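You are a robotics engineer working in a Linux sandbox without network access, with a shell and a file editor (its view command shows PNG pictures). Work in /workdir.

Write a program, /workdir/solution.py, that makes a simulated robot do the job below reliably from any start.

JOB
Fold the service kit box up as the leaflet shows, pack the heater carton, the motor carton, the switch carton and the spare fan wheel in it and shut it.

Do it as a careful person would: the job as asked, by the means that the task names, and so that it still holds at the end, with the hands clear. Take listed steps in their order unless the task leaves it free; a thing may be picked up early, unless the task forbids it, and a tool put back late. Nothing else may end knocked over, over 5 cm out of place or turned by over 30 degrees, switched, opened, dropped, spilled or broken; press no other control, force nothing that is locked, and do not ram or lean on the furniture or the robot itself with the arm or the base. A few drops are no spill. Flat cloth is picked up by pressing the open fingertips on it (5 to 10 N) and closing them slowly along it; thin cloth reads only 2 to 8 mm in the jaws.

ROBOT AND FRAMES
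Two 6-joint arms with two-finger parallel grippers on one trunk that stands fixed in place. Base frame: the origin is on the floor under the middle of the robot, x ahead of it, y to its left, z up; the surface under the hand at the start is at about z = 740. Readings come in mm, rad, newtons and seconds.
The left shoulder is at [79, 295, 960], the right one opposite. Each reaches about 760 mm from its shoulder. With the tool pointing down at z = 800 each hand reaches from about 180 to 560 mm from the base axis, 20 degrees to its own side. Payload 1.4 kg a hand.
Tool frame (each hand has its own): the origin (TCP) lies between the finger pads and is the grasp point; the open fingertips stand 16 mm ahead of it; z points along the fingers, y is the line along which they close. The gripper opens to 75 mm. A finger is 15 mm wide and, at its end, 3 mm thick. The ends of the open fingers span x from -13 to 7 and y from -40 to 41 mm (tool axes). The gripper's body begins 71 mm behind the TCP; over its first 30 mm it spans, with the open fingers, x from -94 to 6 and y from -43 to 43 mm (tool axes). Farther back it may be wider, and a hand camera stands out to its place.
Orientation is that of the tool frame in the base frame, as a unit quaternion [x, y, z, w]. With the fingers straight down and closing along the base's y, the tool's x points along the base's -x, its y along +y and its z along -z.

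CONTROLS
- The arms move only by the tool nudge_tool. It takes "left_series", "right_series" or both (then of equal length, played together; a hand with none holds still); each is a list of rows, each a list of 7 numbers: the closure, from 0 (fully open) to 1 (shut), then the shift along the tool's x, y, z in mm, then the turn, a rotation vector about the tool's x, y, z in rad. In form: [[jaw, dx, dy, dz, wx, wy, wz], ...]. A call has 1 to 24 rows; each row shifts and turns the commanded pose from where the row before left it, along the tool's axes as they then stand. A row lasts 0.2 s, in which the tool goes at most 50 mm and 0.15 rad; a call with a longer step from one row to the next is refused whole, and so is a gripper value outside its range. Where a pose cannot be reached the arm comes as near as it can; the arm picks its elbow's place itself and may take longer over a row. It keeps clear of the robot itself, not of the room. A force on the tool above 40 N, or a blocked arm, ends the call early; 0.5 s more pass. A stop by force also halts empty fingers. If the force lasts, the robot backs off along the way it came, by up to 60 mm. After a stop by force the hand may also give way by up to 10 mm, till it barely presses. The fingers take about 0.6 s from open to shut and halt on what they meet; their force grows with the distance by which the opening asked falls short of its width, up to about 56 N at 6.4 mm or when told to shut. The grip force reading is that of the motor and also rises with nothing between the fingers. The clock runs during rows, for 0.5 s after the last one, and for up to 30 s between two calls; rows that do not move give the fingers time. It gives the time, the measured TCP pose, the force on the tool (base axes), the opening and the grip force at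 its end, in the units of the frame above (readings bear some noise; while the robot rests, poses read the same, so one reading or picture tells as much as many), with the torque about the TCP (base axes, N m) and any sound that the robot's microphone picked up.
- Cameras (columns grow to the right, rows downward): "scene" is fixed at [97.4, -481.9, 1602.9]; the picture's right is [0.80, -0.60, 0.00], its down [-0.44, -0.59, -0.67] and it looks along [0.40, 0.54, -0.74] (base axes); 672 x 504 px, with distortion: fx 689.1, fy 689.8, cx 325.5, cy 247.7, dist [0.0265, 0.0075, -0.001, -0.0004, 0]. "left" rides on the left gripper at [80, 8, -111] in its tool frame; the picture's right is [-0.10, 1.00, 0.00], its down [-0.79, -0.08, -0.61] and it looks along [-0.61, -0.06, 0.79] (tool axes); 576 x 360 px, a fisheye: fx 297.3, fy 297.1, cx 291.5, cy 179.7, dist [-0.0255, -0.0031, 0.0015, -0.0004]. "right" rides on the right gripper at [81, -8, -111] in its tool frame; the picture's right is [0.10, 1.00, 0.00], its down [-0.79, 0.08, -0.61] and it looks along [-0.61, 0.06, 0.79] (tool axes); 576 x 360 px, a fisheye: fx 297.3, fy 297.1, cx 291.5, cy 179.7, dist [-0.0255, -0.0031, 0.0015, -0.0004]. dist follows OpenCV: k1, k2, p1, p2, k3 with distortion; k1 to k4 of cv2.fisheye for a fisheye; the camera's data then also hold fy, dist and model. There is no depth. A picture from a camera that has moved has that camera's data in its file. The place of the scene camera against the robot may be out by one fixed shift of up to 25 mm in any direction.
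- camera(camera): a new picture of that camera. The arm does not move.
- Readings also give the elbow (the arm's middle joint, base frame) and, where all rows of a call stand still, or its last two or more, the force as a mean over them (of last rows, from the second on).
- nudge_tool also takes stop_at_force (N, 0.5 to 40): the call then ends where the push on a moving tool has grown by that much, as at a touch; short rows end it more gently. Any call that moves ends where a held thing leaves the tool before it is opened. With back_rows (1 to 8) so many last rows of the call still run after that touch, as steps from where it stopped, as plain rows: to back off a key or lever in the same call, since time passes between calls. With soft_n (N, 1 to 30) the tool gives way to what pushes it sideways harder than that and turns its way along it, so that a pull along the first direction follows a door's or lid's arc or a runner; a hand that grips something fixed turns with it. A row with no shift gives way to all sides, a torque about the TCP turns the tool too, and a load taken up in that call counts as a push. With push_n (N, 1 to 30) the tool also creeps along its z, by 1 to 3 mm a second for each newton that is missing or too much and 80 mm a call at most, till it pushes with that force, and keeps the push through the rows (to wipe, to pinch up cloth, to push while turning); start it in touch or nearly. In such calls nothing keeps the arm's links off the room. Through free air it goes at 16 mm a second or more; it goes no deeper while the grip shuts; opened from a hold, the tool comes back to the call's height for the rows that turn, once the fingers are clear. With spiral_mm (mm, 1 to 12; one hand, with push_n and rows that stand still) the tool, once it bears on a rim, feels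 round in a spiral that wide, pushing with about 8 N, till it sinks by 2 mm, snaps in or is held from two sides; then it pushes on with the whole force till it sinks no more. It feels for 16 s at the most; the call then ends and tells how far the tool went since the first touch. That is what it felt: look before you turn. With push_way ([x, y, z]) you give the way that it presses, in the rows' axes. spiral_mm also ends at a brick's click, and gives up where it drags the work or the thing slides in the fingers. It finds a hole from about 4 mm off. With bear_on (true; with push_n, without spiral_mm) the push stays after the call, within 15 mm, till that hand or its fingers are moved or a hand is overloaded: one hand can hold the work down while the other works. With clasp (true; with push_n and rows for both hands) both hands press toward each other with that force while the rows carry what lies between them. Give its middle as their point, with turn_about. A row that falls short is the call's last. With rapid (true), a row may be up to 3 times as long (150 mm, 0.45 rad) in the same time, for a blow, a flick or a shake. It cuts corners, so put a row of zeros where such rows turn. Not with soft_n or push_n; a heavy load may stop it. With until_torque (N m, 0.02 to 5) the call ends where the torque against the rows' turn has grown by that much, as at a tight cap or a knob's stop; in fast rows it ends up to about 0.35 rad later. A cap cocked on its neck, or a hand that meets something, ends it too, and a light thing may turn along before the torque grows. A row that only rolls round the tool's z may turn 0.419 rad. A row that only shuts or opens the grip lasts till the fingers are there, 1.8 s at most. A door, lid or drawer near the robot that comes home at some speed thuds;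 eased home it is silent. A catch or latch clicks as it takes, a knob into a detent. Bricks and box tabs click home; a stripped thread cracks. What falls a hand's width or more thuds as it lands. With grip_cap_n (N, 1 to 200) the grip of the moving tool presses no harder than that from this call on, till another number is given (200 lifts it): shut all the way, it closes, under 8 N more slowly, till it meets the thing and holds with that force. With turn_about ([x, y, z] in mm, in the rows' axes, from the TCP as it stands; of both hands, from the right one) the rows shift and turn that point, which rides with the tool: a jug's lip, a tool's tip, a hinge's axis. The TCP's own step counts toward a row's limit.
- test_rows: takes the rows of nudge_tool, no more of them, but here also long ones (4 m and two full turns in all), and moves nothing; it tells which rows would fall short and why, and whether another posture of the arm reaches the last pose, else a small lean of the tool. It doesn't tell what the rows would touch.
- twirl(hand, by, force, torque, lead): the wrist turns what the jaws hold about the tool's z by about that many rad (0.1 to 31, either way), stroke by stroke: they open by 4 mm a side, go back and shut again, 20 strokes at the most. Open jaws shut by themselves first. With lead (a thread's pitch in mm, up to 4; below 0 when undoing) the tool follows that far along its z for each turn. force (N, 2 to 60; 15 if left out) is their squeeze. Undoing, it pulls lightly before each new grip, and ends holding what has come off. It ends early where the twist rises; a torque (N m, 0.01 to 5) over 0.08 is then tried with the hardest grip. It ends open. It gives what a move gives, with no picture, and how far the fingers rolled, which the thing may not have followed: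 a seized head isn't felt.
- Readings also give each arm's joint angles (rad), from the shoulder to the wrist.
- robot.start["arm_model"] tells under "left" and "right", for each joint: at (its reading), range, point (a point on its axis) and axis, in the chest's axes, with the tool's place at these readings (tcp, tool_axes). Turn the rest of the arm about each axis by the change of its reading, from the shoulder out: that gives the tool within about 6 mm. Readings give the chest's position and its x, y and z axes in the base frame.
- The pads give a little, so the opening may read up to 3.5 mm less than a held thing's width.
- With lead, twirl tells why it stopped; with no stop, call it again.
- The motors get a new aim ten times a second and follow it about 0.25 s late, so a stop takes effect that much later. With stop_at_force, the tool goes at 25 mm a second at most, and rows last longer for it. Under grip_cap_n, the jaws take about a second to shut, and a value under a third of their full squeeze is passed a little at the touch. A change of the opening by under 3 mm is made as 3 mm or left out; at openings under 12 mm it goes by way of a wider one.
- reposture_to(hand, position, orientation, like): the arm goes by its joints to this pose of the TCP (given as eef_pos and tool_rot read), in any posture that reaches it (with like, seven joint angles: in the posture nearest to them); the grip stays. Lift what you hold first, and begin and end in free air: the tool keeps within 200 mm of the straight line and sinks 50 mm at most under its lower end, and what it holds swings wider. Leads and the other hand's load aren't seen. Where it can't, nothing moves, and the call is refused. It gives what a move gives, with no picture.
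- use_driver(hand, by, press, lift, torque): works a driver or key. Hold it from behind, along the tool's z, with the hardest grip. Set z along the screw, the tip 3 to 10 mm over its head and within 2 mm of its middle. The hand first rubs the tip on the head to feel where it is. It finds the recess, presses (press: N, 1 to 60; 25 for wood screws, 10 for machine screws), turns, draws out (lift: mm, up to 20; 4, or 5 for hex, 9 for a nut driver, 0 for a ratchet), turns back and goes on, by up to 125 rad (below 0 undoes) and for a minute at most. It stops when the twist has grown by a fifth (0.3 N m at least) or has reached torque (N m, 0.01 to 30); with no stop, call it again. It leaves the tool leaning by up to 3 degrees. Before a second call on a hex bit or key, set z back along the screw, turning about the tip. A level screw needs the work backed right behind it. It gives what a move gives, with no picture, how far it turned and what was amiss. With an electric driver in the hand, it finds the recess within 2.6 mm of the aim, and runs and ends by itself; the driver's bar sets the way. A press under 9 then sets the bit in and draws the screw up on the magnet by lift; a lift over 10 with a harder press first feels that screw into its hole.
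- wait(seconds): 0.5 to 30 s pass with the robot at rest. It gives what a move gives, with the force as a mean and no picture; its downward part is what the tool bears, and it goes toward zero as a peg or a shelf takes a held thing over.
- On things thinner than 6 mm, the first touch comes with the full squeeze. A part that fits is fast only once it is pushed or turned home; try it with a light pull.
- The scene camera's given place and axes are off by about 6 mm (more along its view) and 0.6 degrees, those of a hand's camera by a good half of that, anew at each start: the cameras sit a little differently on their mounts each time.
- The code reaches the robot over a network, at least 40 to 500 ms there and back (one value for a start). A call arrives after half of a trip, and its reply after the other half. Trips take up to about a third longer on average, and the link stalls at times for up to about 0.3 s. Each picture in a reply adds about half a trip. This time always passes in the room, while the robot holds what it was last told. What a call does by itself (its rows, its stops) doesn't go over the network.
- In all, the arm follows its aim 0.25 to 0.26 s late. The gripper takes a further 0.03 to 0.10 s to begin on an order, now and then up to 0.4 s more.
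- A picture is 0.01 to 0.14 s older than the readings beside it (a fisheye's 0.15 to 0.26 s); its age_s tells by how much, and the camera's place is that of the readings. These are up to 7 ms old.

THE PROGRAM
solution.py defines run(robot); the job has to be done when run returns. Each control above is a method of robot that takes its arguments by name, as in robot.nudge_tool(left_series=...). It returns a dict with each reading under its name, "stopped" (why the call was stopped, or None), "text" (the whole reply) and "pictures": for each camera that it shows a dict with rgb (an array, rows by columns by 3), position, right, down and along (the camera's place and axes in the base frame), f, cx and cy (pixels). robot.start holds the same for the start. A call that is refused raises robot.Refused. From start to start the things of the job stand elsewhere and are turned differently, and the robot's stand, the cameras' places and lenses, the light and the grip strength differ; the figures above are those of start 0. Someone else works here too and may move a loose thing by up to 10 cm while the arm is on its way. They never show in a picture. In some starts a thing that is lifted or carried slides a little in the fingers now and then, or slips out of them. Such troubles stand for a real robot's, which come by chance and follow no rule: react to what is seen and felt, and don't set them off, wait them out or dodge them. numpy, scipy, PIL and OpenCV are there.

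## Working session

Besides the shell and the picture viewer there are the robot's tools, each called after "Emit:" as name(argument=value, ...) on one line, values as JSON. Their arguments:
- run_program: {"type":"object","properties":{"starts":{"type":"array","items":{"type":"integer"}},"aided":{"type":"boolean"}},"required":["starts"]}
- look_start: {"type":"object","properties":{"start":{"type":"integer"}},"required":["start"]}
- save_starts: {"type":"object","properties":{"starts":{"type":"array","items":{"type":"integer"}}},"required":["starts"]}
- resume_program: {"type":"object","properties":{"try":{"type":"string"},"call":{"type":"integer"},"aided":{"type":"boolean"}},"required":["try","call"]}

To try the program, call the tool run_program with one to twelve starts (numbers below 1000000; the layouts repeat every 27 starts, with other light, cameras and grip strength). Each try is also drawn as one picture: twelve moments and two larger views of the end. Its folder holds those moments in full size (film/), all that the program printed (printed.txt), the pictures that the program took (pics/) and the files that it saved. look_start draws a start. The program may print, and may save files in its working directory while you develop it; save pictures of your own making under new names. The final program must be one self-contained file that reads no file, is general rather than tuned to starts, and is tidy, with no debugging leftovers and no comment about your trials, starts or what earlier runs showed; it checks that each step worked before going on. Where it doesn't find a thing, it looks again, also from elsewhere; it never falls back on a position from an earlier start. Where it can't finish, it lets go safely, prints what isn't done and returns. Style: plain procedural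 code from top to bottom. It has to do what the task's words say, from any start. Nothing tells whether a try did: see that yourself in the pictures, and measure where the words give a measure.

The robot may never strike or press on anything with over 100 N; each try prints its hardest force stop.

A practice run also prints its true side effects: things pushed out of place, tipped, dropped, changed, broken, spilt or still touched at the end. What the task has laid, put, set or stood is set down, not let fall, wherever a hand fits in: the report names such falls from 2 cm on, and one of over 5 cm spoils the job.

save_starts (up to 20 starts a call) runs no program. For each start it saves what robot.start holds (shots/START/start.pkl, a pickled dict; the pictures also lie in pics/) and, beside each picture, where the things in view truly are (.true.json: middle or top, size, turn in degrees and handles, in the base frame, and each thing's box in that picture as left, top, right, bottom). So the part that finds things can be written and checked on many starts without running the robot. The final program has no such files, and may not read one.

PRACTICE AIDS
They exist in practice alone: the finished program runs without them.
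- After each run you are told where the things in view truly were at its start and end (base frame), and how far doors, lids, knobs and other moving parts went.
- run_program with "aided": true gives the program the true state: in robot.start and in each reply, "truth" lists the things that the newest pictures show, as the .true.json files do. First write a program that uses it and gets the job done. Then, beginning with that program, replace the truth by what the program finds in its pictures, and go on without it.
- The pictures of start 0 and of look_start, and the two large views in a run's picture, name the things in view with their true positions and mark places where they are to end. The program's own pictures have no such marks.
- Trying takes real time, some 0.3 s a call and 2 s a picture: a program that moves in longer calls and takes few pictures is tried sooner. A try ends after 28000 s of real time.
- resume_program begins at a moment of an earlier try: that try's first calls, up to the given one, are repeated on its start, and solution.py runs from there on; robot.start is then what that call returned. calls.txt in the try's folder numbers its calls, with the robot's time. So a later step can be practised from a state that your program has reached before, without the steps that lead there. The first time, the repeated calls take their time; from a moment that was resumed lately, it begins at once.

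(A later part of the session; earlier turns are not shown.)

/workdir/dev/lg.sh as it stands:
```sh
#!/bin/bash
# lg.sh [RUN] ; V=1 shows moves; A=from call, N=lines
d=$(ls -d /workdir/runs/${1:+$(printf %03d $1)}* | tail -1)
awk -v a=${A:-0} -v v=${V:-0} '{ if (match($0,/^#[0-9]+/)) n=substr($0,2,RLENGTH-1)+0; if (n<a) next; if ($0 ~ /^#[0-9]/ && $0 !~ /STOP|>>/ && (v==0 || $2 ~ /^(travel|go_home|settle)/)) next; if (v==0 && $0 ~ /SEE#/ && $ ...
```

```bash
cd /workdir; dev/lg.sh | cut -c1-200 | head -90
```

```text
##### step 8 pack the parts (call 694) t=1372
=== pack the motor carton try 0 (call 694, step 8)
   OPT park:1607<pack left -0.09 32 z-65,28,-71 x65,-28,-71 40
   PART motor carton 693,148,740,-20 -289,-84,0 err [-5.8, 2.5, 0.0, -0.7]
   PART motor carton 693,148,740,-20 -289,-84,0 err [-4.5, 1.3, 0.0, -0.8]
   PART motor carton 489,347,740,0 -95,-293,0 err [-9.3, 3.4, 0.0, -0.5]
   SEE#713 review:830<finish 409,49,-87  err [-3.5, 1.4, -0.2] top=75/86 NFE=82/90 FFE=82/90 BAD
=== pack the motor carton try 1 (call 713, step 8)
   OPT pack:1637<logged left 0.29 32 z0,0,-100 x100,-5,0 3
   PART motor carton 489,347,740,0 -95,-293,0 err [-3.3, 2.3, 0.0, -0.2]
   PART motor carton 489,347,740,0 -95,-293,0 err [-4.5, 2.2, 0.0, -0.1]
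   PART motor carton 447,71,743,3 -39,-20,3 err [-2.4, -0.5, 0.0, -0.2]
   SEE#734 review:830<finish 409,49,-87  err [-3.5, 1.3, -0.2] top=75/86 NFE=82/90 FFE=82/90 BAD
=== pack the switch carton try 0 (call 734, step 8)
   OPT pack:1637<logged right 0.27 48 z0,0,-100 x5,100,0 6
   PART switch carton 466,-358,740,-180 -36,409,0 err [-1.1, 0.8, 0.0, 0.3]
   PART switch carton 466,-358,740,-180 -36,409,0 err [-1.0, 0.4, 0.0, -0.1]
   PART switch carton 356,33,743,93 54,13,3 err [4.0, 0.0, 0.0, 2.0]
   SEE#755 review:830<finish 409,49,-87  err [-3.3, 1.4, -0.2] top=75/86 FFE=83/90 BAD
=== pack the spare fan wheel try 0 (call 755, step 8)
   OPT pack:1637<logged right 0.25 42 z-25,-5,-97 x94,20,-26 19
   PART spare fan wheel 547,-333,740,-165 -118,389,0 err [-0.1, 0.5, 0.0, 0.0]
   PART spare fan wheel 547,-333,740,-165 -118,389,0 err [-1.5, 0.5, 0.0, 0.0]
   PART spare fan wheel 391,62,743,-177 17,-14,3 err [3.8, 1.6, 0.0, 0.0]
   SEE#776 review:830<finish 409,49,-87  err [-3.0, 1.2, -0.2] top=76/86 FFE=82/90 BAD
##### step 9 shut the box (call 776) t=1500
=== shut the lid try 0 (call 776, step 9)
   OPT shut_lid:1730<logged left 0.30  z0,50,-87 x100,0,0 5
   OPT lift_lid:1683<shut_lid right 0.18  z-41,-27,-87 x91,-12,-39 2
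   TROUBLE no arm gets there
   SEE#800 review:830<shut_box 408,52,-87 back=14 lid=0 err [-2.4, 0.8, -0.3] top=67/86 inner=129/93 NFE=80/90 NBE=5/94 FFE=82/90 BAD
=== shut the lid try 1 (call 800, step 9)
   OPT shut_lid:1730<logged left 0.30  z0,50,-87 x100,0,0 5
   OPT lift_lid:1683<shut_lid right 0.18  z-41,-26,-88 x91,-11,-39 2
   OPT swing_lid_over:1717<shut_lid right 0.25  z0,-79,-62 x100,0,0 3
   SEE#826 look:821<shut_lid 408,59,-87 lid=51 flap=51 FBE=92 err [-5.0, 2.7, 0.1] lid=129/51 NS=96/89 FBE=87/92 BAD
   SEE#828 look:821<shut_lid 408,59,-87 lid=67 err [-5.2, 2.3, 0.0] lid=130/67 NS=95/89 BAD
   SEE#847 review:830<shut_lid 407,59,-87 back=88 lid=95 NBE=90 err [-2.4, 0.8, 0.3] top=76/86 lid=88/95 FFE=84/90 BAD
##### END 847 t=1624
   SEE#850 review:830 407,59,-87 back=88 lid=95 err [-2.7, 1.0, 0.3] top=76/86 lid=88/95 FBE=83/90
```

View /workdir/runs/096_start5/film.png

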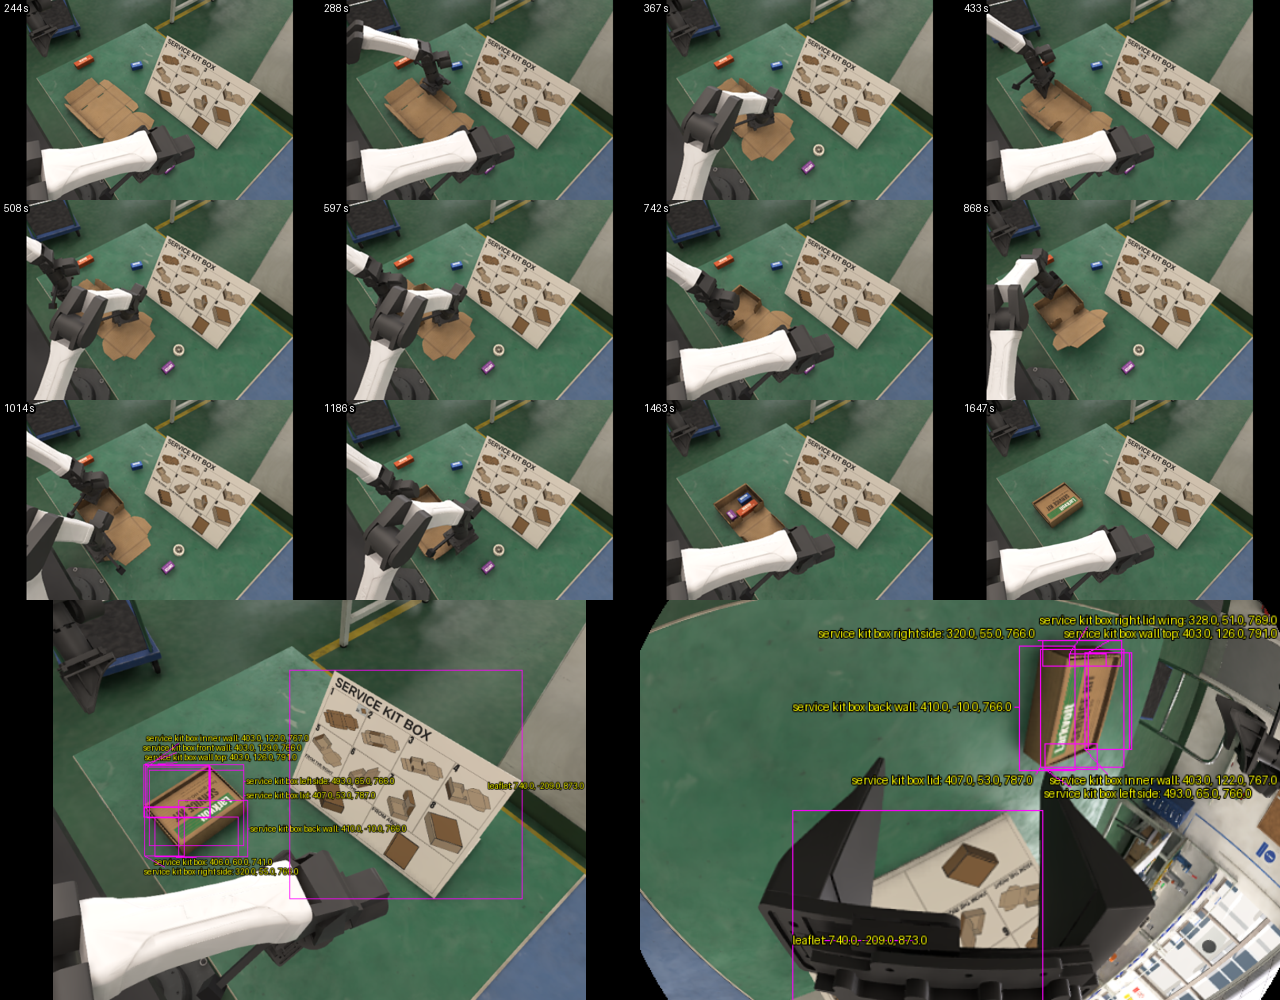

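```bash
cd /workdir; V=1 A=776 N=80 dev/lg.sh | cut -c1-190; sed -n '1,/^def colour_patches/p' src/d_vision.py
```

```text
   SEE#779 look:821<shut_lid 409,49,-87  err [-1.5, -0.6, -0.1] 
#780 shut_lid:1735<logged l:-1,-64,41 e-1,1,3 F1,0,0 o45 g0
#781 shut_lid:1736<logged l:-1,-64,40 e-1,1,2 F1,-1,1 o21 g0
#782 shut_lid:1736<logged l:-1,-64,40 e-2,1,3 F-1,-1,0 o21 g0
   OPT lift_lid:1683<shut_lid right 0.18  z-41,-27,-87 x91,-12,-39 2
   SEE#785 look:821<lift_lid 409,49,-87 flap=64 err [1.1, 1.6, -0.2] top=79/86 flap=69/64
#786 lift_lid:1687<shut_lid r:2,253,35 e2,1,1 F2,0,1 o40 g0
#787 lift_lid:1688<shut_lid r:0,252,35 e0,0,0 F0,0,-1 o2 g36 | flap=69
#788 lift_lid:1691<shut_lid r:0,144,179 e0,4,0 F0,1,-2 o2 g36 | lid=5 flap=46
#789 lift_lid:1694<shut_lid r:25,248,143 e1,-1,-2 F0,0,-1 o34 g0 | flap=55
   SEE#790 look:821<lift_lid 408,52,-87 back=4 flap=55 err [2.7, 0.4, -0.3] front=95/89 back=11/4
   TROUBLE no arm gets there
#791 withdraw:1042<back_off r:37,257,226 e0,-1,-4 F-1,0,-1 o54 g0 | back=14
#795 withdraw:1042<back_off l:2,-76,121 e2,0,-4 F-5,2,-1 o41 g0
   SEE#800 review:830<shut_box 408,52,-87 back=14 lid=0 err [-2.4, 0.8, -0.3] top=67/86 inner=129/93 NFE=80/90 NBE=5/94 FFE=82/90 BAD
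=== shut the lid try 1 (call 800, step 9)
   OPT shut_lid:1730<logged left 0.30  z0,50,-87 x100,0,0 5
   SEE#803 look:821<shut_lid 408,52,-87  err [-1.1, -0.9, -0.2] 
#804 shut_lid:1735<logged l:-1,-64,42 e-1,1,4 F1,-1,0 o45 g0
#805 shut_lid:1736<logged l:0,-64,40 e0,1,2 F0,-1,1 o21 g0
#806 shut_lid:1736<logged l:-1,-64,39 e-1,1,3 F-1,0,0 o21 g0
   OPT lift_lid:1683<shut_lid right 0.18  z-41,-26,-88 x91,-11,-39 2
   SEE#809 look:821<lift_lid 408,52,-87 flap=55 err [2.3, 1.0, -0.4] front=96/89
#810 lift_lid:1687<shut_lid r:3,247,64 e3,0,0 F1,1,1 o40 g0
#811 lift_lid:1688<shut_lid r:0,247,64 e0,0,0 F0,0,1 o2 g37 | flap=60
#812 lift_lid:1691<shut_lid r:0,144,179 e0,3,0 F3,3,-1 o2 g38 | lid=5 flap=45
#813 lift_lid:1694<shut_lid r:26,249,142 e1,0,-3 F0,0,-2 o34 g0 | flap=54
   SEE#814 look:821<lift_lid 408,55,-87 back=14 flap=54 err [2.7, -0.2, -0.3] front=94/89
   OPT swing_lid_over:1717<shut_lid right 0.25  z0,-79,-62 x100,0,0 3
#817 swing_lid_over:1720<shut_lid r:1,281,20 e1,0,1 F0,-1,1 o45 g0 | lid=0
#818 swing_lid_over:1721<shut_lid r:0,154,98 e0,-4,2 F0,2,0 o45 g0 | lid=5
#819 swing_lid_over:1723<shut_lid r:0,123,85 e0,-9,13 F-1,1,1 o45 g0 | back=66
#820 swing_lid_over:1723<shut_lid r:1,100,86 e1,-9,5 F1,2,0 o45 g0 | back=79
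#821 swing_lid_over:1723<shut_lid r:3,78,83 e3,-5,0 F2,2,1 o45 g0 | back=90 lid=9 FBE=90
#822 swing_lid_over:1723<shut_lid r:2,62,73 e2,1,-4 F1,3,2 o45 g0 | lid=32 FBE=92
#823 swing_lid_over:1723<shut_lid r:2,53,63 e2,1,-5 F1,4,3 o52 g0 | lid=49
#824 swing_lid_over:1723<shut_lid r:2,54,62 e2,5,2 F2,6,6 o54 g0
#825 shut_lid:1740<logged l:2,-125,78 e2,3,-3 F0,1,-1 | lid=51 flap=51
   SEE#826 look:821<shut_lid 408,59,-87 lid=51 flap=51 FBE=92 err [-5.0, 2.7, 0.1] lid=129/51 NS=96/89 FBE=87/92 BAD
#827 shut_lid:1742<logged r:2,50,52 e2,0,-7 F1,2,4 o55 g0 | lid=67
   SEE#828 look:821<shut_lid 408,59,-87 lid=67 err [-5.2, 2.3, 0.0] lid=130/67 NS=95/89 BAD
#829 shut_lid:1744<logged l:0,-102,73 e0,1,2 F-1,0,-1
#830 shut_lid:1747<logged l:1,-74,72 e1,1,2 F0,0,1 r:2,49,50 e2,-1,-9 F2,2,2 o55 g0 | lid=70 flap=62
#831 shut_lid:1747<logged l:0,-62,71 e1,2,1 F1,-4,1 r:2,49,50 e2,-1,-8 F1,2,2 o55 g0 | flap=86 FBE=90
#832 shut_lid:1747<logged l:-1,-53,71 e0,1,2 F2,-4,1 r:2,49,50 e2,-1,-9 F-1,3,3 o54 g0 | lid=72 flap=107
#833 shut_lid:1747<logged l:-1,-51,71 e0,2,3 F1,-4,1 r:2,49,50 e2,0,-8 F0,4,3 o54 g0 | back=89 flap=112
#834 shut_lid:1747<logged l:-1,-51,56 e0,3,1 F0,-4,-1 r:2,50,44 e2,2,-7 F0,3,6 o57 g0 | back=86 lid=81 NBE=90
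#835 shut_lid:1747<logged l:0,-52,45 e0,2,-1 F4,-4,-1 r:2,50,38 e2,3,-8 F-1,2,7 o60 g1 | lid=86
#836 shut_lid:1750<logged l:0,-113,79 e0,0,-2 F-1,1,-1 r:3,52,34 e3,4,-13 F2,1,5 o61 g1 | lid=93 flap=87
#837 shut_lid:1752<logged r:3,51,33 e3,5,-7 F0,1,10 o58 g2 | lid=95 flap=84
#838 shut_lid:1754<logged r:-1,48,106 e-1,2,-23 F2,2,-2 o58 g0
#839 shut_lid:1754<logged r:-1,48,123 e-1,1,-6 F1,1,-1 o58 g0
   SEE#847 review:830<shut_lid 407,59,-87 back=88 lid=95 NBE=90 err [-2.4, 0.8, 0.3] top=76/86 lid=88/95 FFE=84/90 BAD
##### END 847 t=1624
#848 
   SEE#850 review:830 407,59,-87 back=88 lid=95 err [-2.7, 1.0, 0.3] top=76/86 lid=88/95 FBE=83/90
# ---------------------------------------------------------------- the hand cameras

def given_mount(hand):
    """Place and axes of a hand's camera in the tool's axes."""
    picture, (p, R) = S.robot.start['pictures'][hand], reading(hand)
    axes = frame(np.array(picture['along']), np.array(picture['right']))
    return Aim((picture['position'] - p) @ R, R.T @ axes)


def ramp(values, low, high):
    return np.clip((values - low) / (high - low), 0, 1)


def as_view(hand, q, picture):
    """A picture with the joint readings that go with it, and with maps of where it shows card and table."""
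    image = gaussian_filter(picture['rgb'].astype(np.float32), (.6, .6, 0))
    red, green, blue = np.log(image + 6).transpose(2, 0, 1)
    lit = ramp(image.max(2), 22, 36)
    return SimpleNamespace(
        hand=hand, q=q, image=image, lens=[picture[key] for key in ('f', 'fy', 'cx', 'cy', 'dist')],
        warmth=image[..., 0] - image[..., 1], shade=red, warm=red - green, yellow=green - blue,
        card=lit * ramp(red - green, .08, .16) * ramp(red - green, .62, .52) * ramp(green - blue, .12, .22),
        table=lit * ramp(green - red, .12, .25) * ramp(green - blue, -.02, .06))


def snap(hand):
    return as_view(hand, inverse(hand, *reading(hand))[0], call('camera', camera=hand)['pictures'][hand])


def camera_of(view):
    tool, mount = corrected(view.hand, view.q), S.mount[view.hand]
    return Aim(tool.p + tool.R @ mount.p, tool.R @ mount.R)


def nudged(camera, change):
    return Aim(camera.p + change[:3], rotation(np.radians(change[3:])) @ camera.R)


def project(view, camera, points):
    fx, fy, cx, cy, dist = view.lens
    rays = (points - camera.p) @ camera.R
    radius = np.hypot(rays[..., 0], rays[..., 1]) + 1e-9
    angle = np.minimum(np.arctan2(radius, rays[..., 2]), 1.4)
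    return (angle * np.polyval([*dist[3::-1], 1], angle ** 2) / radius)[..., None] * rays[..., :2] * (fx, fy) + (cx, cy)


def onto_table(eye, points, height=TABLE):
    return (eye + (points - eye) * ((height - eye[2]) / np.minimum(points[:, 2] - eye[2], -1e-3))[:, None])[:, :2]


def seen_at(view, pixels, height=TABLE):
    """Where the rays through these pixels meet a level plane."""
    fx, fy, cx, cy, dist = view.lens
    flat = (pixels - (cx, cy)) / (fx, fy)
    angle = radius = np.linalg.norm(flat, axis=1) + 1e-9
    for _ in range(6):
        angle = radius / np.polyval([*dist[3::-1], 1], angle ** 2)
    camera = camera_of(view)
    rays = np.c_[flat * (np.sin(angle) / radius)[:, None], np.cos(angle)]
    return onto_table(camera.p, camera.p + rays @ camera.R.T, height)


def sample(image, pixels, order=1):
    return map_coordinates(image, [pixels[..., 1], pixels[..., 0]], order=order)


def solve(residuals, x, prior, spread, weights, tolerance, rounds=3):
    """Gauss-Newton steps that discount residuals over `tolerance`, with a normal prior on each unknown."""
    for _ in range(rounds):
        r = residuals(x)
        slopes = np.array([(residuals(x + step) - r) / .01 for step in .01 * np.eye(len(x))])
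        weighted = slopes * weights / (1 + (r / tolerance) ** 2)
        x = x - np.linalg.solve(weighted @ slopes.T + np.diag(spread ** -2), weighted @ r + (x - prior) / spread ** 2)
    return x


def strongest(strength, offsets, least):
    """The offset of the peak in each row, and whether it is a true one."""
    peak = strength.argmax(1)
    return offsets[peak], (strength.max(1) > least) & (peak > 0) & (peak < len(offsets) - 1)


def finger_outline():
    """Points on the outline of the open fingers as the camera sees them, each with its tangent and its outward side."""
    backs = np.array([(1, 3.2), (4, 3.8), (8, 4.5), (12, 5.2), (16, 5.9), (22, 7.1), (26, 7.9), (30, 9.4), (34, 11.1),
                      (38, 12.9), (42, 14.5), (46, 16.3), (51, 18.5), (56, 20.7), (61, 22.9)])
    edges = np.array([(6, -11.1), (10, -14.4), (14, -17.7), (18, -20.2), (22, -22.7), (26, -25.2), (31, -28.2),
                      (36, -31.5), (41, -34.5), (46, -37.6), (51, -42.1), (56, -45.6)])
    outline = []
    for side in (1, -1):
        for line, out in (([(5, side * (37.5 + y), -depth) for depth, y in backs], side * EY),
                          ([(x, side * 37.5, -depth) for depth, x in edges], -EX),
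                          ([(5, side * y, 0) for y in (38.9, 39.2, 39.5)], UP)):
            outline += [(p, unit(tangent), out) for p, tangent in zip(line, np.gradient(np.array(line), axis=0))]
    return np.array(outline).transpose(1, 0, 2)


def image_normals(view, camera, points, tangents, outward):
    pixels = project(view, camera, points)
    normals = (project(view, camera, points + .1 * tangents) - pixels)[:, ::-1] * (1, -1)
    normals *= np.sign(((project(view, camera, points + .1 * outward) - pixels) * normals).sum(1))[:, None]
    return pixels, normals / (np.linalg.norm(normals, axis=1)[:, None] + 1e-12)


def fit_mount(views):
    """How the camera truly sits, from the dark open fingers against the bright blank."""
    view, given = views[0], S.mount[views[0].hand]
    bright = np.max([view.image.max(2) for view in views], 0)
    points, tangents, outward = finger_outline()
    normals = image_normals(view, given, points, tangents, outward)[1]

    def contrast(change):
        pixels = project(view, nudged(given, change), points)
        return np.clip(sample(bright, pixels + 2.5 * normals) - sample(bright, pixels - 2 * normals), -40, 40).sum()

    grid = np.arange(-12, 12.1, 1.5)
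    change = max((np.r_[given.R @ shift, 0, 0, 0] for shift in itertools.product(grid, grid, (-6, 0, 6))), key=contrast)
    for reach in (6, 3, 2):
        pixels, normals = image_normals(view, nudged(given, change), points, tangents, outward)
        offsets = np.arange(-reach, reach + .01, .1)
        inner, outer = (sample(bright, pixels[:, None] + normals[:, None] * (offsets + d)[:, None]) for d in (-.75, .75))
        offset, found = strongest(outer - inner, offsets, 12)
        change = solve(lambda x: ((project(view, nudged(given, x), points) - pixels) * normals).sum(1) - offset,
                       change, 0, np.repeat([3., .3], 3), found / .4 ** 2, reach / 4)
    return nudged(given, change)


# ---------------------------------------------------------------- seeing the box

def card_model():
    """Samples of the blank: panel, point, tangent, outward side and face along every rim; panel and point within."""
    rims, fill = [], []
    for index, (name, panel) in enumerate(PANELS.items()):
        corners = np.c_[panel.outline, np.zeros(len(panel.outline))]
        for a, b in zip(corners, np.roll(corners, -1, 0)):
            count, tangent = int(np.linalg.norm(b - a) / 5), unit(b - a)
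            for p in np.linspace(a, b, 2 * count + 1)[1::2]:
                tab = name == 'inner' and p[1] < -169 and 30 < abs(p[0]) < 64
                rims += [((index,) * 3, p - 3 * tab * EY + UP * CARD * (face > 0), tangent, cross(tangent, UP), face * UP)
                         for face in (1, -1)]
        low, high = corners.min(0), corners.max(0)
        grid = np.array(list(itertools.product(*(np.linspace(a + 5, b - 5, int((b - a) / 16) + 1)
                                                 for a, b in zip(low[:2], high[:2])))))
        fill += [(index, x, y, CARD / 2) for x, y in grid[outside(grid, panel.outline) == 0]]
    rims, fill = np.array(rims), np.array(fill)
    return SimpleNamespace(panel=rims[:, 0, 0].astype(int), point=rims[:, 1], ways=rims[:, 2:],
                           fill_panel=fill[:, 0].astype(int), fill=fill[:, 1:])


MODEL = card_model()
NAMES = list(PANELS)


def family(names):
    """For each panel, whether it is one of these or hangs on one of them."""
    members = set(names)
    for name, panel in PANELS.items():
        members |= {name} if panel.parent in members else set()
    return np.isin(NAMES, list(members))


def placed(pose, angles):
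    """Axes and shift of every panel in the base frame."""
    origin, axes = box_frame(pose)
    turns, shifts = zip(*folded(angles).values())
    return axes @ np.array(turns), origin + np.array(shifts) @ axes.T


def carried_by(places, panel, points):
    return np.einsum('kij,kj->ki', places[0][panel], points) + places[1][panel]


def visible_rims(view, camera, places, chosen):
    """Rim samples of the chosen panels that stand out against something farther away: their indices, pixels and
    outward normals in the picture, and whether what lies behind them is card."""
    index = np.flatnonzero(chosen[MODEL.panel])
    points = carried_by(places, MODEL.panel[index], MODEL.point[index])
    tangent, out, face = np.einsum('kij,knj->nki', places[0][MODEL.panel[index]], MODEL.ways[index])
    rays = points - camera.p
    keep = (rays * out).sum(1) * (rays * face).sum(1) < 0
    index, points, rays, tangent, outward = index[keep], points[keep], rays[keep], tangent[keep], (out + face)[keep]
    aside = np.cross(tangent, rays)
    aside *= (np.sign((aside * outward).sum(1)) * np.linalg.norm(rays, axis=1) / np.linalg.norm(aside, axis=1))[:, None]
    hidden, backed = np.zeros((2, len(index)), bool)
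    for axes, shift, panel in zip(*places, PANELS.values()):
        eye, beside = (camera.p - shift) @ axes - UP * CARD / 2, (rays + aside / 140) @ axes
        depth = -eye[2] / beside[:, 2]
        hit = (depth > 0) & (outside(eye[:2] + depth[:, None] * beside[:, :2], panel.outline) < 2)
        hidden |= hit & ((depth < 1) | (abs(eye[2] + rays @ axes[:, 2]) < 4.5))
        backed |= hit
    pixels, normals = image_normals(view, camera, points[~hidden], tangent[~hidden], aside[~hidden] / 300)
    return index[~hidden], pixels, normals, backed[~hidden]


def rim_strength(view, pixels, normals, backed, offsets):
    """How much the picture looks like each rim at these offsets along its normal (1 is a clear edge), and whether it
    shows card or table there at all."""
    def beside(image, distance):
        return sample(image, pixels[:, None] + normals[:, None] * (offsets + distance)[:, None])

    card_in, card_out, table_out = beside(view.card, -2), beside(view.card, 2.5), beside(view.table, 2.5)
    on_table = (beside(view.warmth, -.75) - beside(view.warmth, .75)) / 20 * table_out
    on_card = abs(beside(view.shade, -.75) - beside(view.shade, .75)) / .1 * card_out
    known = np.minimum(card_in + beside(view.table, -2), card_out + table_out)
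    return np.where(backed[:, None], on_card, on_table) * card_in, known


def agreement(views, cameras, pose, angles, chosen):
    """How many samples of the chosen panels the pictures bear out, and how many they speak against."""
    places, found, missed = placed(pose, angles), 0, 0
    within = chosen[MODEL.fill_panel]
    for view, camera in zip(views, cameras):
        _, pixels, normals, backed = visible_rims(view, camera, places, chosen)
        strength, known = rim_strength(view, pixels, normals, backed, np.array([-1., 0, 1]))
        support, weight = np.clip(strength.max(1, initial=0), 0, 1), np.where(backed, .5, 1) * known[:, 1]
        fill = project(view, camera, carried_by(places, MODEL.fill_panel[within], MODEL.fill[within]))
        found += weight @ support
        missed += weight @ (1 - support) + 6 * sample(view.table, fill).sum()
    return found, missed


def refine(views, cameras, pose, angles, reaches, chosen, slack=1):
    """Draw the rims of the chosen panels onto the edges in the pictures, looking `reaches` pixels far in turn.
    The pose, the hinges and the cameras give way; `slack` is how little the cameras' places are trusted."""
    hinges = [name for name, free in zip(NAMES[1:], chosen[1:]) if free and slack == 1]
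    start = np.r_[pose, [angles[name] for name in hinges], np.zeros(6 * len(views))]
    spread = np.r_[15, 15, 5, [4] * len(hinges), np.tile(np.repeat([1., .25], 3) * slack, len(views))]

    def unpack(x):
        changes = x[3 + len(hinges):].reshape(-1, 6)
        return list(map(nudged, cameras, changes)), x[:3], {**angles, **dict(zip(hinges, x[3:]))}

    def residuals(x):
        moved, *state = unpack(x)
        places = placed(*state)
        return np.concatenate([
            ((project(view, camera, carried_by(places, MODEL.panel[index], MODEL.point[index])) - target) * normals).sum(1)
            for view, camera, (index, target, normals, _) in zip(views, moved, matches)])

    x = start
    for reach in reaches:
        moved, *state = unpack(x)
        matches, offsets = [], np.linspace(-reach, reach, 33 + 4 * (reach > 8) * reach)
        for view, camera in zip(views, moved):
            index, pixels, normals, backed = visible_rims(view, camera, placed(*state), chosen)
            offset, found = strongest(rim_strength(view, pixels, normals, backed, offsets)[0], offsets, .5)
            found &= ~backed | (reach < 5)
            matches.append((index[found], (pixels + normals * offset[:, None])[found], normals[found],
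                            np.where(backed[found], .1, .5)))
        x = solve(residuals, x, start, spread, np.concatenate([match[3] for match in matches]), reach / 3)
    return unpack(x)


def search_poses(views, centre, spans, steps):
    """Poses round `centre`, ordered by how well the box then lies on card in the pictures rather than on table."""
    fill = carried_by(placed((0, 0, 0), S.angles), MODEL.fill_panel, MODEL.fill)[::2]
    xs, ys, headings = (middle + np.arange(-span, span + 1, step) for middle, span, step in zip(centre, spans, steps))
    shifts, scored = np.array(list(itertools.product(xs, ys, [0]))), []
    for heading in headings:
        points = shifts[:, None] + fill @ turn(UP, heading).T
        score = sum(sample(view.card - 1.5 * view.table, project(view, camera_of(view), points), 0).sum(1)
                    for view in views)
        scored.append((score.max(), np.r_[shifts[score.argmax(), :2], heading]))
    return [pose for _, pose in sorted(scored, key=lambda entry: -entry[0])]


EVERYTHING = family(['floor'])


def fit_box(views, pose, unsure):
    cameras, angles = [camera_of(view) for view in views], dict(S.angles)
    sure = ~family(unsure) if len(unsure) < 8 else EVERYTHING
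    cameras, pose, angles = refine(views, cameras, pose, angles, (16, 8, 4), sure)
    for name in [name for name in NAMES[1:] if name in unsure]:
        def merit(angle):
            found, missed = agreement(views, cameras, pose, {**angles, name: angle}, family([name]))
            return found - .4 * missed - abs(angle - angles[name]) / 40

        angles[name] = max(np.arange(-3., 130, 2.5), key=merit)
    fitted, pose, angles = refine(views, [camera_of(view) for view in views], pose, angles, (6, 4, 2), EVERYTHING)
    return pose, angles, *agreement(views, fitted, pose, angles, EVERYTHING)


def see_box(views, unsure=()):
    """Update the box's pose and hinge angles; of the hinges in `unsure` little is known beforehand."""
    fit = fit_box(views, S.pose, unsure)
    if fit[2] < 1.2 * fit[3]:
        pose = search_poses(views, S.pose, (130, 130, 40), (10, 10, 5))[0]
        fit = max(fit, fit_box(views, pose, unsure), key=lambda fit: fit[2] - .4 * fit[3])
    carried = [name for name in PARTS if is_packed(name)]
    before = box_frame(), S.pose[2]
    S.pose, S.angles = fit[:2]
    for name in carried:
        (origin, axes), heading = before
        S.parts[name] = np.r_[in_box((S.parts[name][:3] - origin) @ axes, axes).p, S.parts[name][3] + S.pose[2] - heading]


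def look(hand, unsure=()):
    """Look at the box from where the hand is."""
    pose = S.pose
    see_box([snap(hand)], unsure)
    if abs(offset_to(pose) * (1, 1, 2.5)).max() > 30:
        raise Trouble('the box has moved')


def review(unsure=()):
    """Look at the box from both sides, with both hands out of the way."""
    for hand in HANDS:
        go_home(hand)
    see_box([snap(hand) for hand in HANDS], unsure)


# ---------------------------------------------------------------- seeing the parts

def colour_patches(name, view):
```

```bash
cd /workdir; cat dev/show.py; python3 dev/show.py 96 826,828,847 1 t; cat src/e_fold.py | sed -n 1,215p
```

```text
# show.py RUN call[,call..] [scale] [draw] : recorded views (with the true box drawn if draw)
exec(open('/workdir/dev/off.py').read())
run=int(sys.argv[1]); calls=[int(x) for x in sys.argv[2].split(',')]; sc=float(sys.argv[3]) if len(sys.argv)>3 else 1; ims=[]; seen=set()
for r in records(run):
    if r['n'] in calls and (r['n'],r['views'][0][2]) not in seen:
        seen.add((r['n'],r['views'][0][2]))
        for v,raw in zip(restore(r),r['views']):
            im=cv2.resize(cv2.imdecode(raw[4],1)[:,:,::-1],None,fx=sc,fy=sc,interpolation=cv2.INTER_CUBIC if sc>1 else cv2.INTER_AREA)
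            if len(sys.argv)>4:
                pose,ang=(r['tpose'],{**S.angles,**r['tangles']}) if sys.argv[4]=='t' else fit_box([unpack_view(*x) for x in r['views']],S.pose,r.get('unsure',()))[:2]
                _,px,n,b=visible_rims(v,camera_of(v),placed(pose,ang),EVERYTHING)
                for p,k in zip(px,b): cv2.circle(im,tuple(int(x) for x in ((p+.5)*sc-.5)*4),3,(255,255,0) if k else (0,0,255),-1,16,2)
            cv2.putText(im,str(v.n),(4,16),0,.5,(0,255,255),1); ims.append(im)
c=min(len(ims),max(1,int(1750/ims[0].shape[1]))); ims+=[ims[0]*0]*(-len(ims)%c)
cv2.imwrite('/workdir/v/s.png',np.vstack([np.hstack(ims[i:i+c]) for i in range(0,len(ims),c)]))
# ---------------------------------------------------------------- trying, checking and trying again

def withdraw(hand):
    """Let go of whatever the hand holds or presses and go home."""
    if S.carried and S.carried[0] == hand:
        set_down(hand)
    if np.linalg.norm(S.aim[hand].p - home(hand).p) > 1:
        here = actual(hand)._replace(width=opening(hand) + 20 * (opening(hand) > 2))
        away = clear_of(here, 60, 30)
        go(hand, [here, here, away if freedom(hand, away) > 0 else clear_of(here, 50)], step=12)
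        go_home(hand)


def back_off():
    for hand in 2 * sorted(HANDS, key=lambda hand: -actual(hand).p[2]):
        try:
            withdraw(hand)
        except Trouble as trouble:
            print(f'The {hand} hand is hindered: {trouble}')


def insist(task, done, act, tries=4, anyway=False):
    """Act until the task is seen to be done, and with `anyway` at least once. `act` is told how often it was tried."""
    for tried in range(tries):
        if not anyway and done():
            return
        try:
            act(tried)
            anyway = False
        except Trouble as trouble:
            print(f'Could not {task} this time: {trouble}')
            back_off()
            review(PANELS)
    if not done():
        raise GiveUp(task)


def fold_to(name, least, how, anyway=False):
    insist(f'fold the {name}', lambda: S.angles[name] >= least, lambda tried: how(name, tried), anyway=anyway)


# ---------------------------------------------------------------- holding the blank down and moving it

def hold_aim(hand, spot, shape, press=None, lift=0):
    p = in_box([*spot, CARD], np.eye(3)).p
    R = pointing(hand, p, *shape)
    return Aim(p + UP * (lift + 4 * np.hypot(*R[:2, 2])), R, 0, press and press * unit(.2 * R[:, 2] - UP))


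def swept(option):
    aims = [clear_of(aim) for aim in option.aims] + [aim for aim in option.aims if aim.force is not None]
    return np.vstack([arm_balls(option.hand, *command(option.hand, aim)) for aim in aims])


def with_hold(options, spots, skip=0):
    """Choose one of the options, and press the blank down with the other hand where it is not in the way."""
    lying = [name for name, (R, _) in folded(S.angles).items() if R[2, 2] > cos(12)]
    shapes = list(itertools.product((10, 25, 40), (-40, -20, 0, 20, 40), (0, -55, 55, -105, 105)))
    holds, pairs = {}, []
    for hand in {other(work.hand) for work in options[:30]}:
        found = ranked(((hand, [hold_aim(hand, spot, shape, lift=75), hold_aim(hand, spot, shape, 20)],
                         (shape[0] + abs(shape[1])) / 900 + rank / 200, (spot, shape))
                        for rank, spot in enumerate(spots) for shape in shapes), lying, gap=8)
        holds[hand] = [(hold, swept(hold._replace(aims=hold.aims[1:]))) for hold in found]
    for work in options[:30]:
        balls, scored = swept(work), []
        for hold, held in holds[other(work.hand)]:
            gap = min(70, apart(balls, held))
            score = min(work.score, hold.score, (gap - 15) / 100) + .2 * (work.score + hold.score + gap / 300)
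            scored.append((score, hold, work))
        pairs += sorted(scored, key=lambda pair: -pair[0])[:1]
    pairs.sort(key=lambda pair: -pair[0])
    playable = list(itertools.islice((pair[1:] for pair in pairs[:15] if passable(*pair[1:])), skip + 1))
    if not playable:
        raise Trouble('the two arms do not get there together')
    hold, work = playable[-1]
    travel(hold.hand, hold.aims[0])
    go(hold.hand, [hold_aim(hold.hand, *hold.shape, lift=12)])
    go(hold.hand, [hold_aim(hold.hand, *hold.shape), hold.aims[1]], step=5)
    return work


def finish(hand, unsure=()):
    """Take the working hand and then the holding hand away, and see how the box stands."""
    go_home(hand)
    holder = other(hand)
    if S.aim[holder].force is not None:
        go(holder, [clear_of(S.aim[holder]), clear_of(S.aim[holder], 75)], step=15)
    review(unsure)


def upright(name, lean, flip):
    """Fingers down and closing across the hinge of a panel, leaning along that hinge."""
    return turn(PANELS[name].out, lean) @ frame(-UP, flip * hinge_axis(name))


def on_hinge(name, offset):
    return PANELS[name].hinge + offset * abs(hinge_axis(name))


def wall_aim(pose, angle, name, offset, R, width, lift=0):
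    panel = PANELS[name]
    p = on_hinge(name, offset) + (panel.length - 20) * (cos(angle) * panel.out + sin(angle) * UP)
    return in_box(p + UP * lift, R, width, pose=pose)


def offset_to(goal):
    return np.r_[goal[:2] - S.pose[:2], wrap(goal[2] - S.pose[2])]


def shift_box(goal, tried):
    """Take the box by a standing side and slide it to the goal, or as far toward it as the arm allows."""
    walls = [name for name in SIDES if S.angles[name] > 45]
    shapes = [(name, offset, upright(name, lean, flip), abs(lean) / 300) for name in walls
              for offset in (-20, 20) for lean in (-20, 0, 20) for flip in (1, -1)]

    def plan(share, name, *grip):
        start = wall_aim(S.pose, S.angles[name], name, *grip, 40)
        end = wall_aim(S.pose + share * offset_to(goal), 90, name, *grip, 30)
        return [clear_of(start, back=60), start, end, clear_of(end, back=60)]

    _, hand, aims, (share, *grip) = choose(ranked(
        (hand, plan(share, *shape[:3]), shape[3] + (1 - share) / 2, (share, *shape[:3]))
        for hand in HANDS for shape in shapes for share in (1, .6, .3)), tried // 2)
    travel(hand, aims[0])
    look(hand)
    aims, way = plan(share, *grip), share * offset_to(goal)
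    go(hand, aims[:2], step=12)
    set_jaws(hand, 0, grip_cap_n=200)
    if not 1 < opening(hand) < 8:
        raise Trouble('the side is not between the fingers')
    go(hand, [wall_aim(S.pose + way * k, 90, *grip, 0, 3) for k in np.linspace(0, 1, 5)[1:]], step=12, spin=.08)
    trace(hand, [aims[2]._replace(width=0)] * 2, step=12)
    S.pose = S.pose + way
    set_jaws(hand, 30)
    go(hand, aims[3:], step=12)
    finish(hand, walls)


def work_pose(heading):
    """Where both arms reach the box well: lengthwise in front of the robot and all on the table."""
    return np.array([S.work_x, S.mirror * 45., -S.mirror * heading])


def centre_box(heading, tolerance=18):
    goal = work_pose(heading)
    insist('bring the box in front of the robot', lambda: abs(offset_to(goal) * (1, 1, 3)).max() < tolerance,
           lambda tried: shift_box(goal, tried), 6)


# ---------------------------------------------------------------- raising a panel from the table

def scoop_aim(name, offset, R, inside, tilt, span, press=0, lift=0, width=None, share=0):
    """One fingertip on the card, `inside` from the crease, the other `span` farther out; tilted about the first."""
    out, T = PANELS[name].out, turn(hinge_axis(name), tilt)
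    inner = on_hinge(name, offset) + UP * (CARD / 2 + lift + 6 * abs(R[2, 0])) - out * inside
    R = T @ R
    force = press * unit(.45 * R[:, 2] * (tilt > 10) - UP) if press else None
    return in_box(inner + T @ out * span / 2, R, span if width is None else width, force, inner + T @ out * span * share)


def scoop_options(name, offsets, hands, tilts=(48, 42, 36)):
    length, candidates = PANELS[name].length, []
    for hand, offset, lean, flip, tilt in itertools.product(hands, offsets, range(-30, 31, 6), (1, -1), tilts):
        shape = name, offset, upright(name, lean, flip)
        aims = [scoop_aim(*shape, 10, 0, length + 17, lift=70), scoop_aim(*shape, 0, -3, length, 20),
                scoop_aim(*shape, 0, tilt, length, 16)]
        candidates.append((hand, aims, abs(lean) / 400 + (48 - tilt) / 120, (shape, tilt)))
    return ranked(candidates, [name], depth=41, gap=6)


def ratchet(option, goal, strokes=8):
    """Pinch a panel between its crease and its edge and tilt it up, stroke by stroke, until it stays at `goal`."""
    hand, (shape, tilt) = option.hand, option.shape
    name, length = shape[0], PANELS[shape[0]].length

    def aim(*place, **more):
        return scoop_aim(*shape, *place, **more)

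    travel(hand, option.aims[0])
    look(hand)
    go(hand, [aim(10, 0, length + 17, lift=20)], step=15)
    for _ in range(strokes):
        angle = max(0, S.angles[name])
        if angle >= goal:
            break
        span = length * cos(angle + 3) + CARD * sin(angle)
        go(hand, [aim(8, -3, span + 17, lift=8), aim(8, -3, span + 17), aim(8, -3, span + 17, 20, share=.35)], step=5)
        if angle < 10:
            width = length - 6
            go(hand, [aim(8 - 2 * k, -3, length + 8 - 2 * k, 20, width=length + 9 - 3 * k, share=.35)
                      for k in range(5)], step=2, grip_cap_n=200)
        else:
            width = 0
            go(hand, [aim(2, -3, span + 2, 19, width=0, share=.2)] * 6, step=4, grip_cap_n=15)
            span = opening(hand)
        go(hand, [aim(0, angle, span, press, width=width) for angle, press in ((6, 20), (.55 * tilt, 19), (tilt, 16))],
           step=4, spin=.045)
        span = opening(hand)
        wide = min(length + 17, span + 45)
        go(hand, [aim(0, tilt - 20, span, 8, width=width), aim(0, tilt - 20, span, 2, width=span + 4),
                  aim(5, tilt - 22, wide, lift=6), aim(8, 0, wide, lift=14)], step=8, spin=.07)
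        look(hand, [name])
    go(hand, [clear_of(S.aim[hand], 65)], step=15)
    finish(hand, [name])


# ---------------------------------------------------------------- pushing a raised panel over

def crease_torque(name, angle):
    """What it takes to bend a crease that far, in N mm."""
    length = np.ptp(PANELS[name].outline @ hinge_axis(name)[:2])
    return 2.3 * length * np.radians(min(angle, .35 * angle + 10.4))
```

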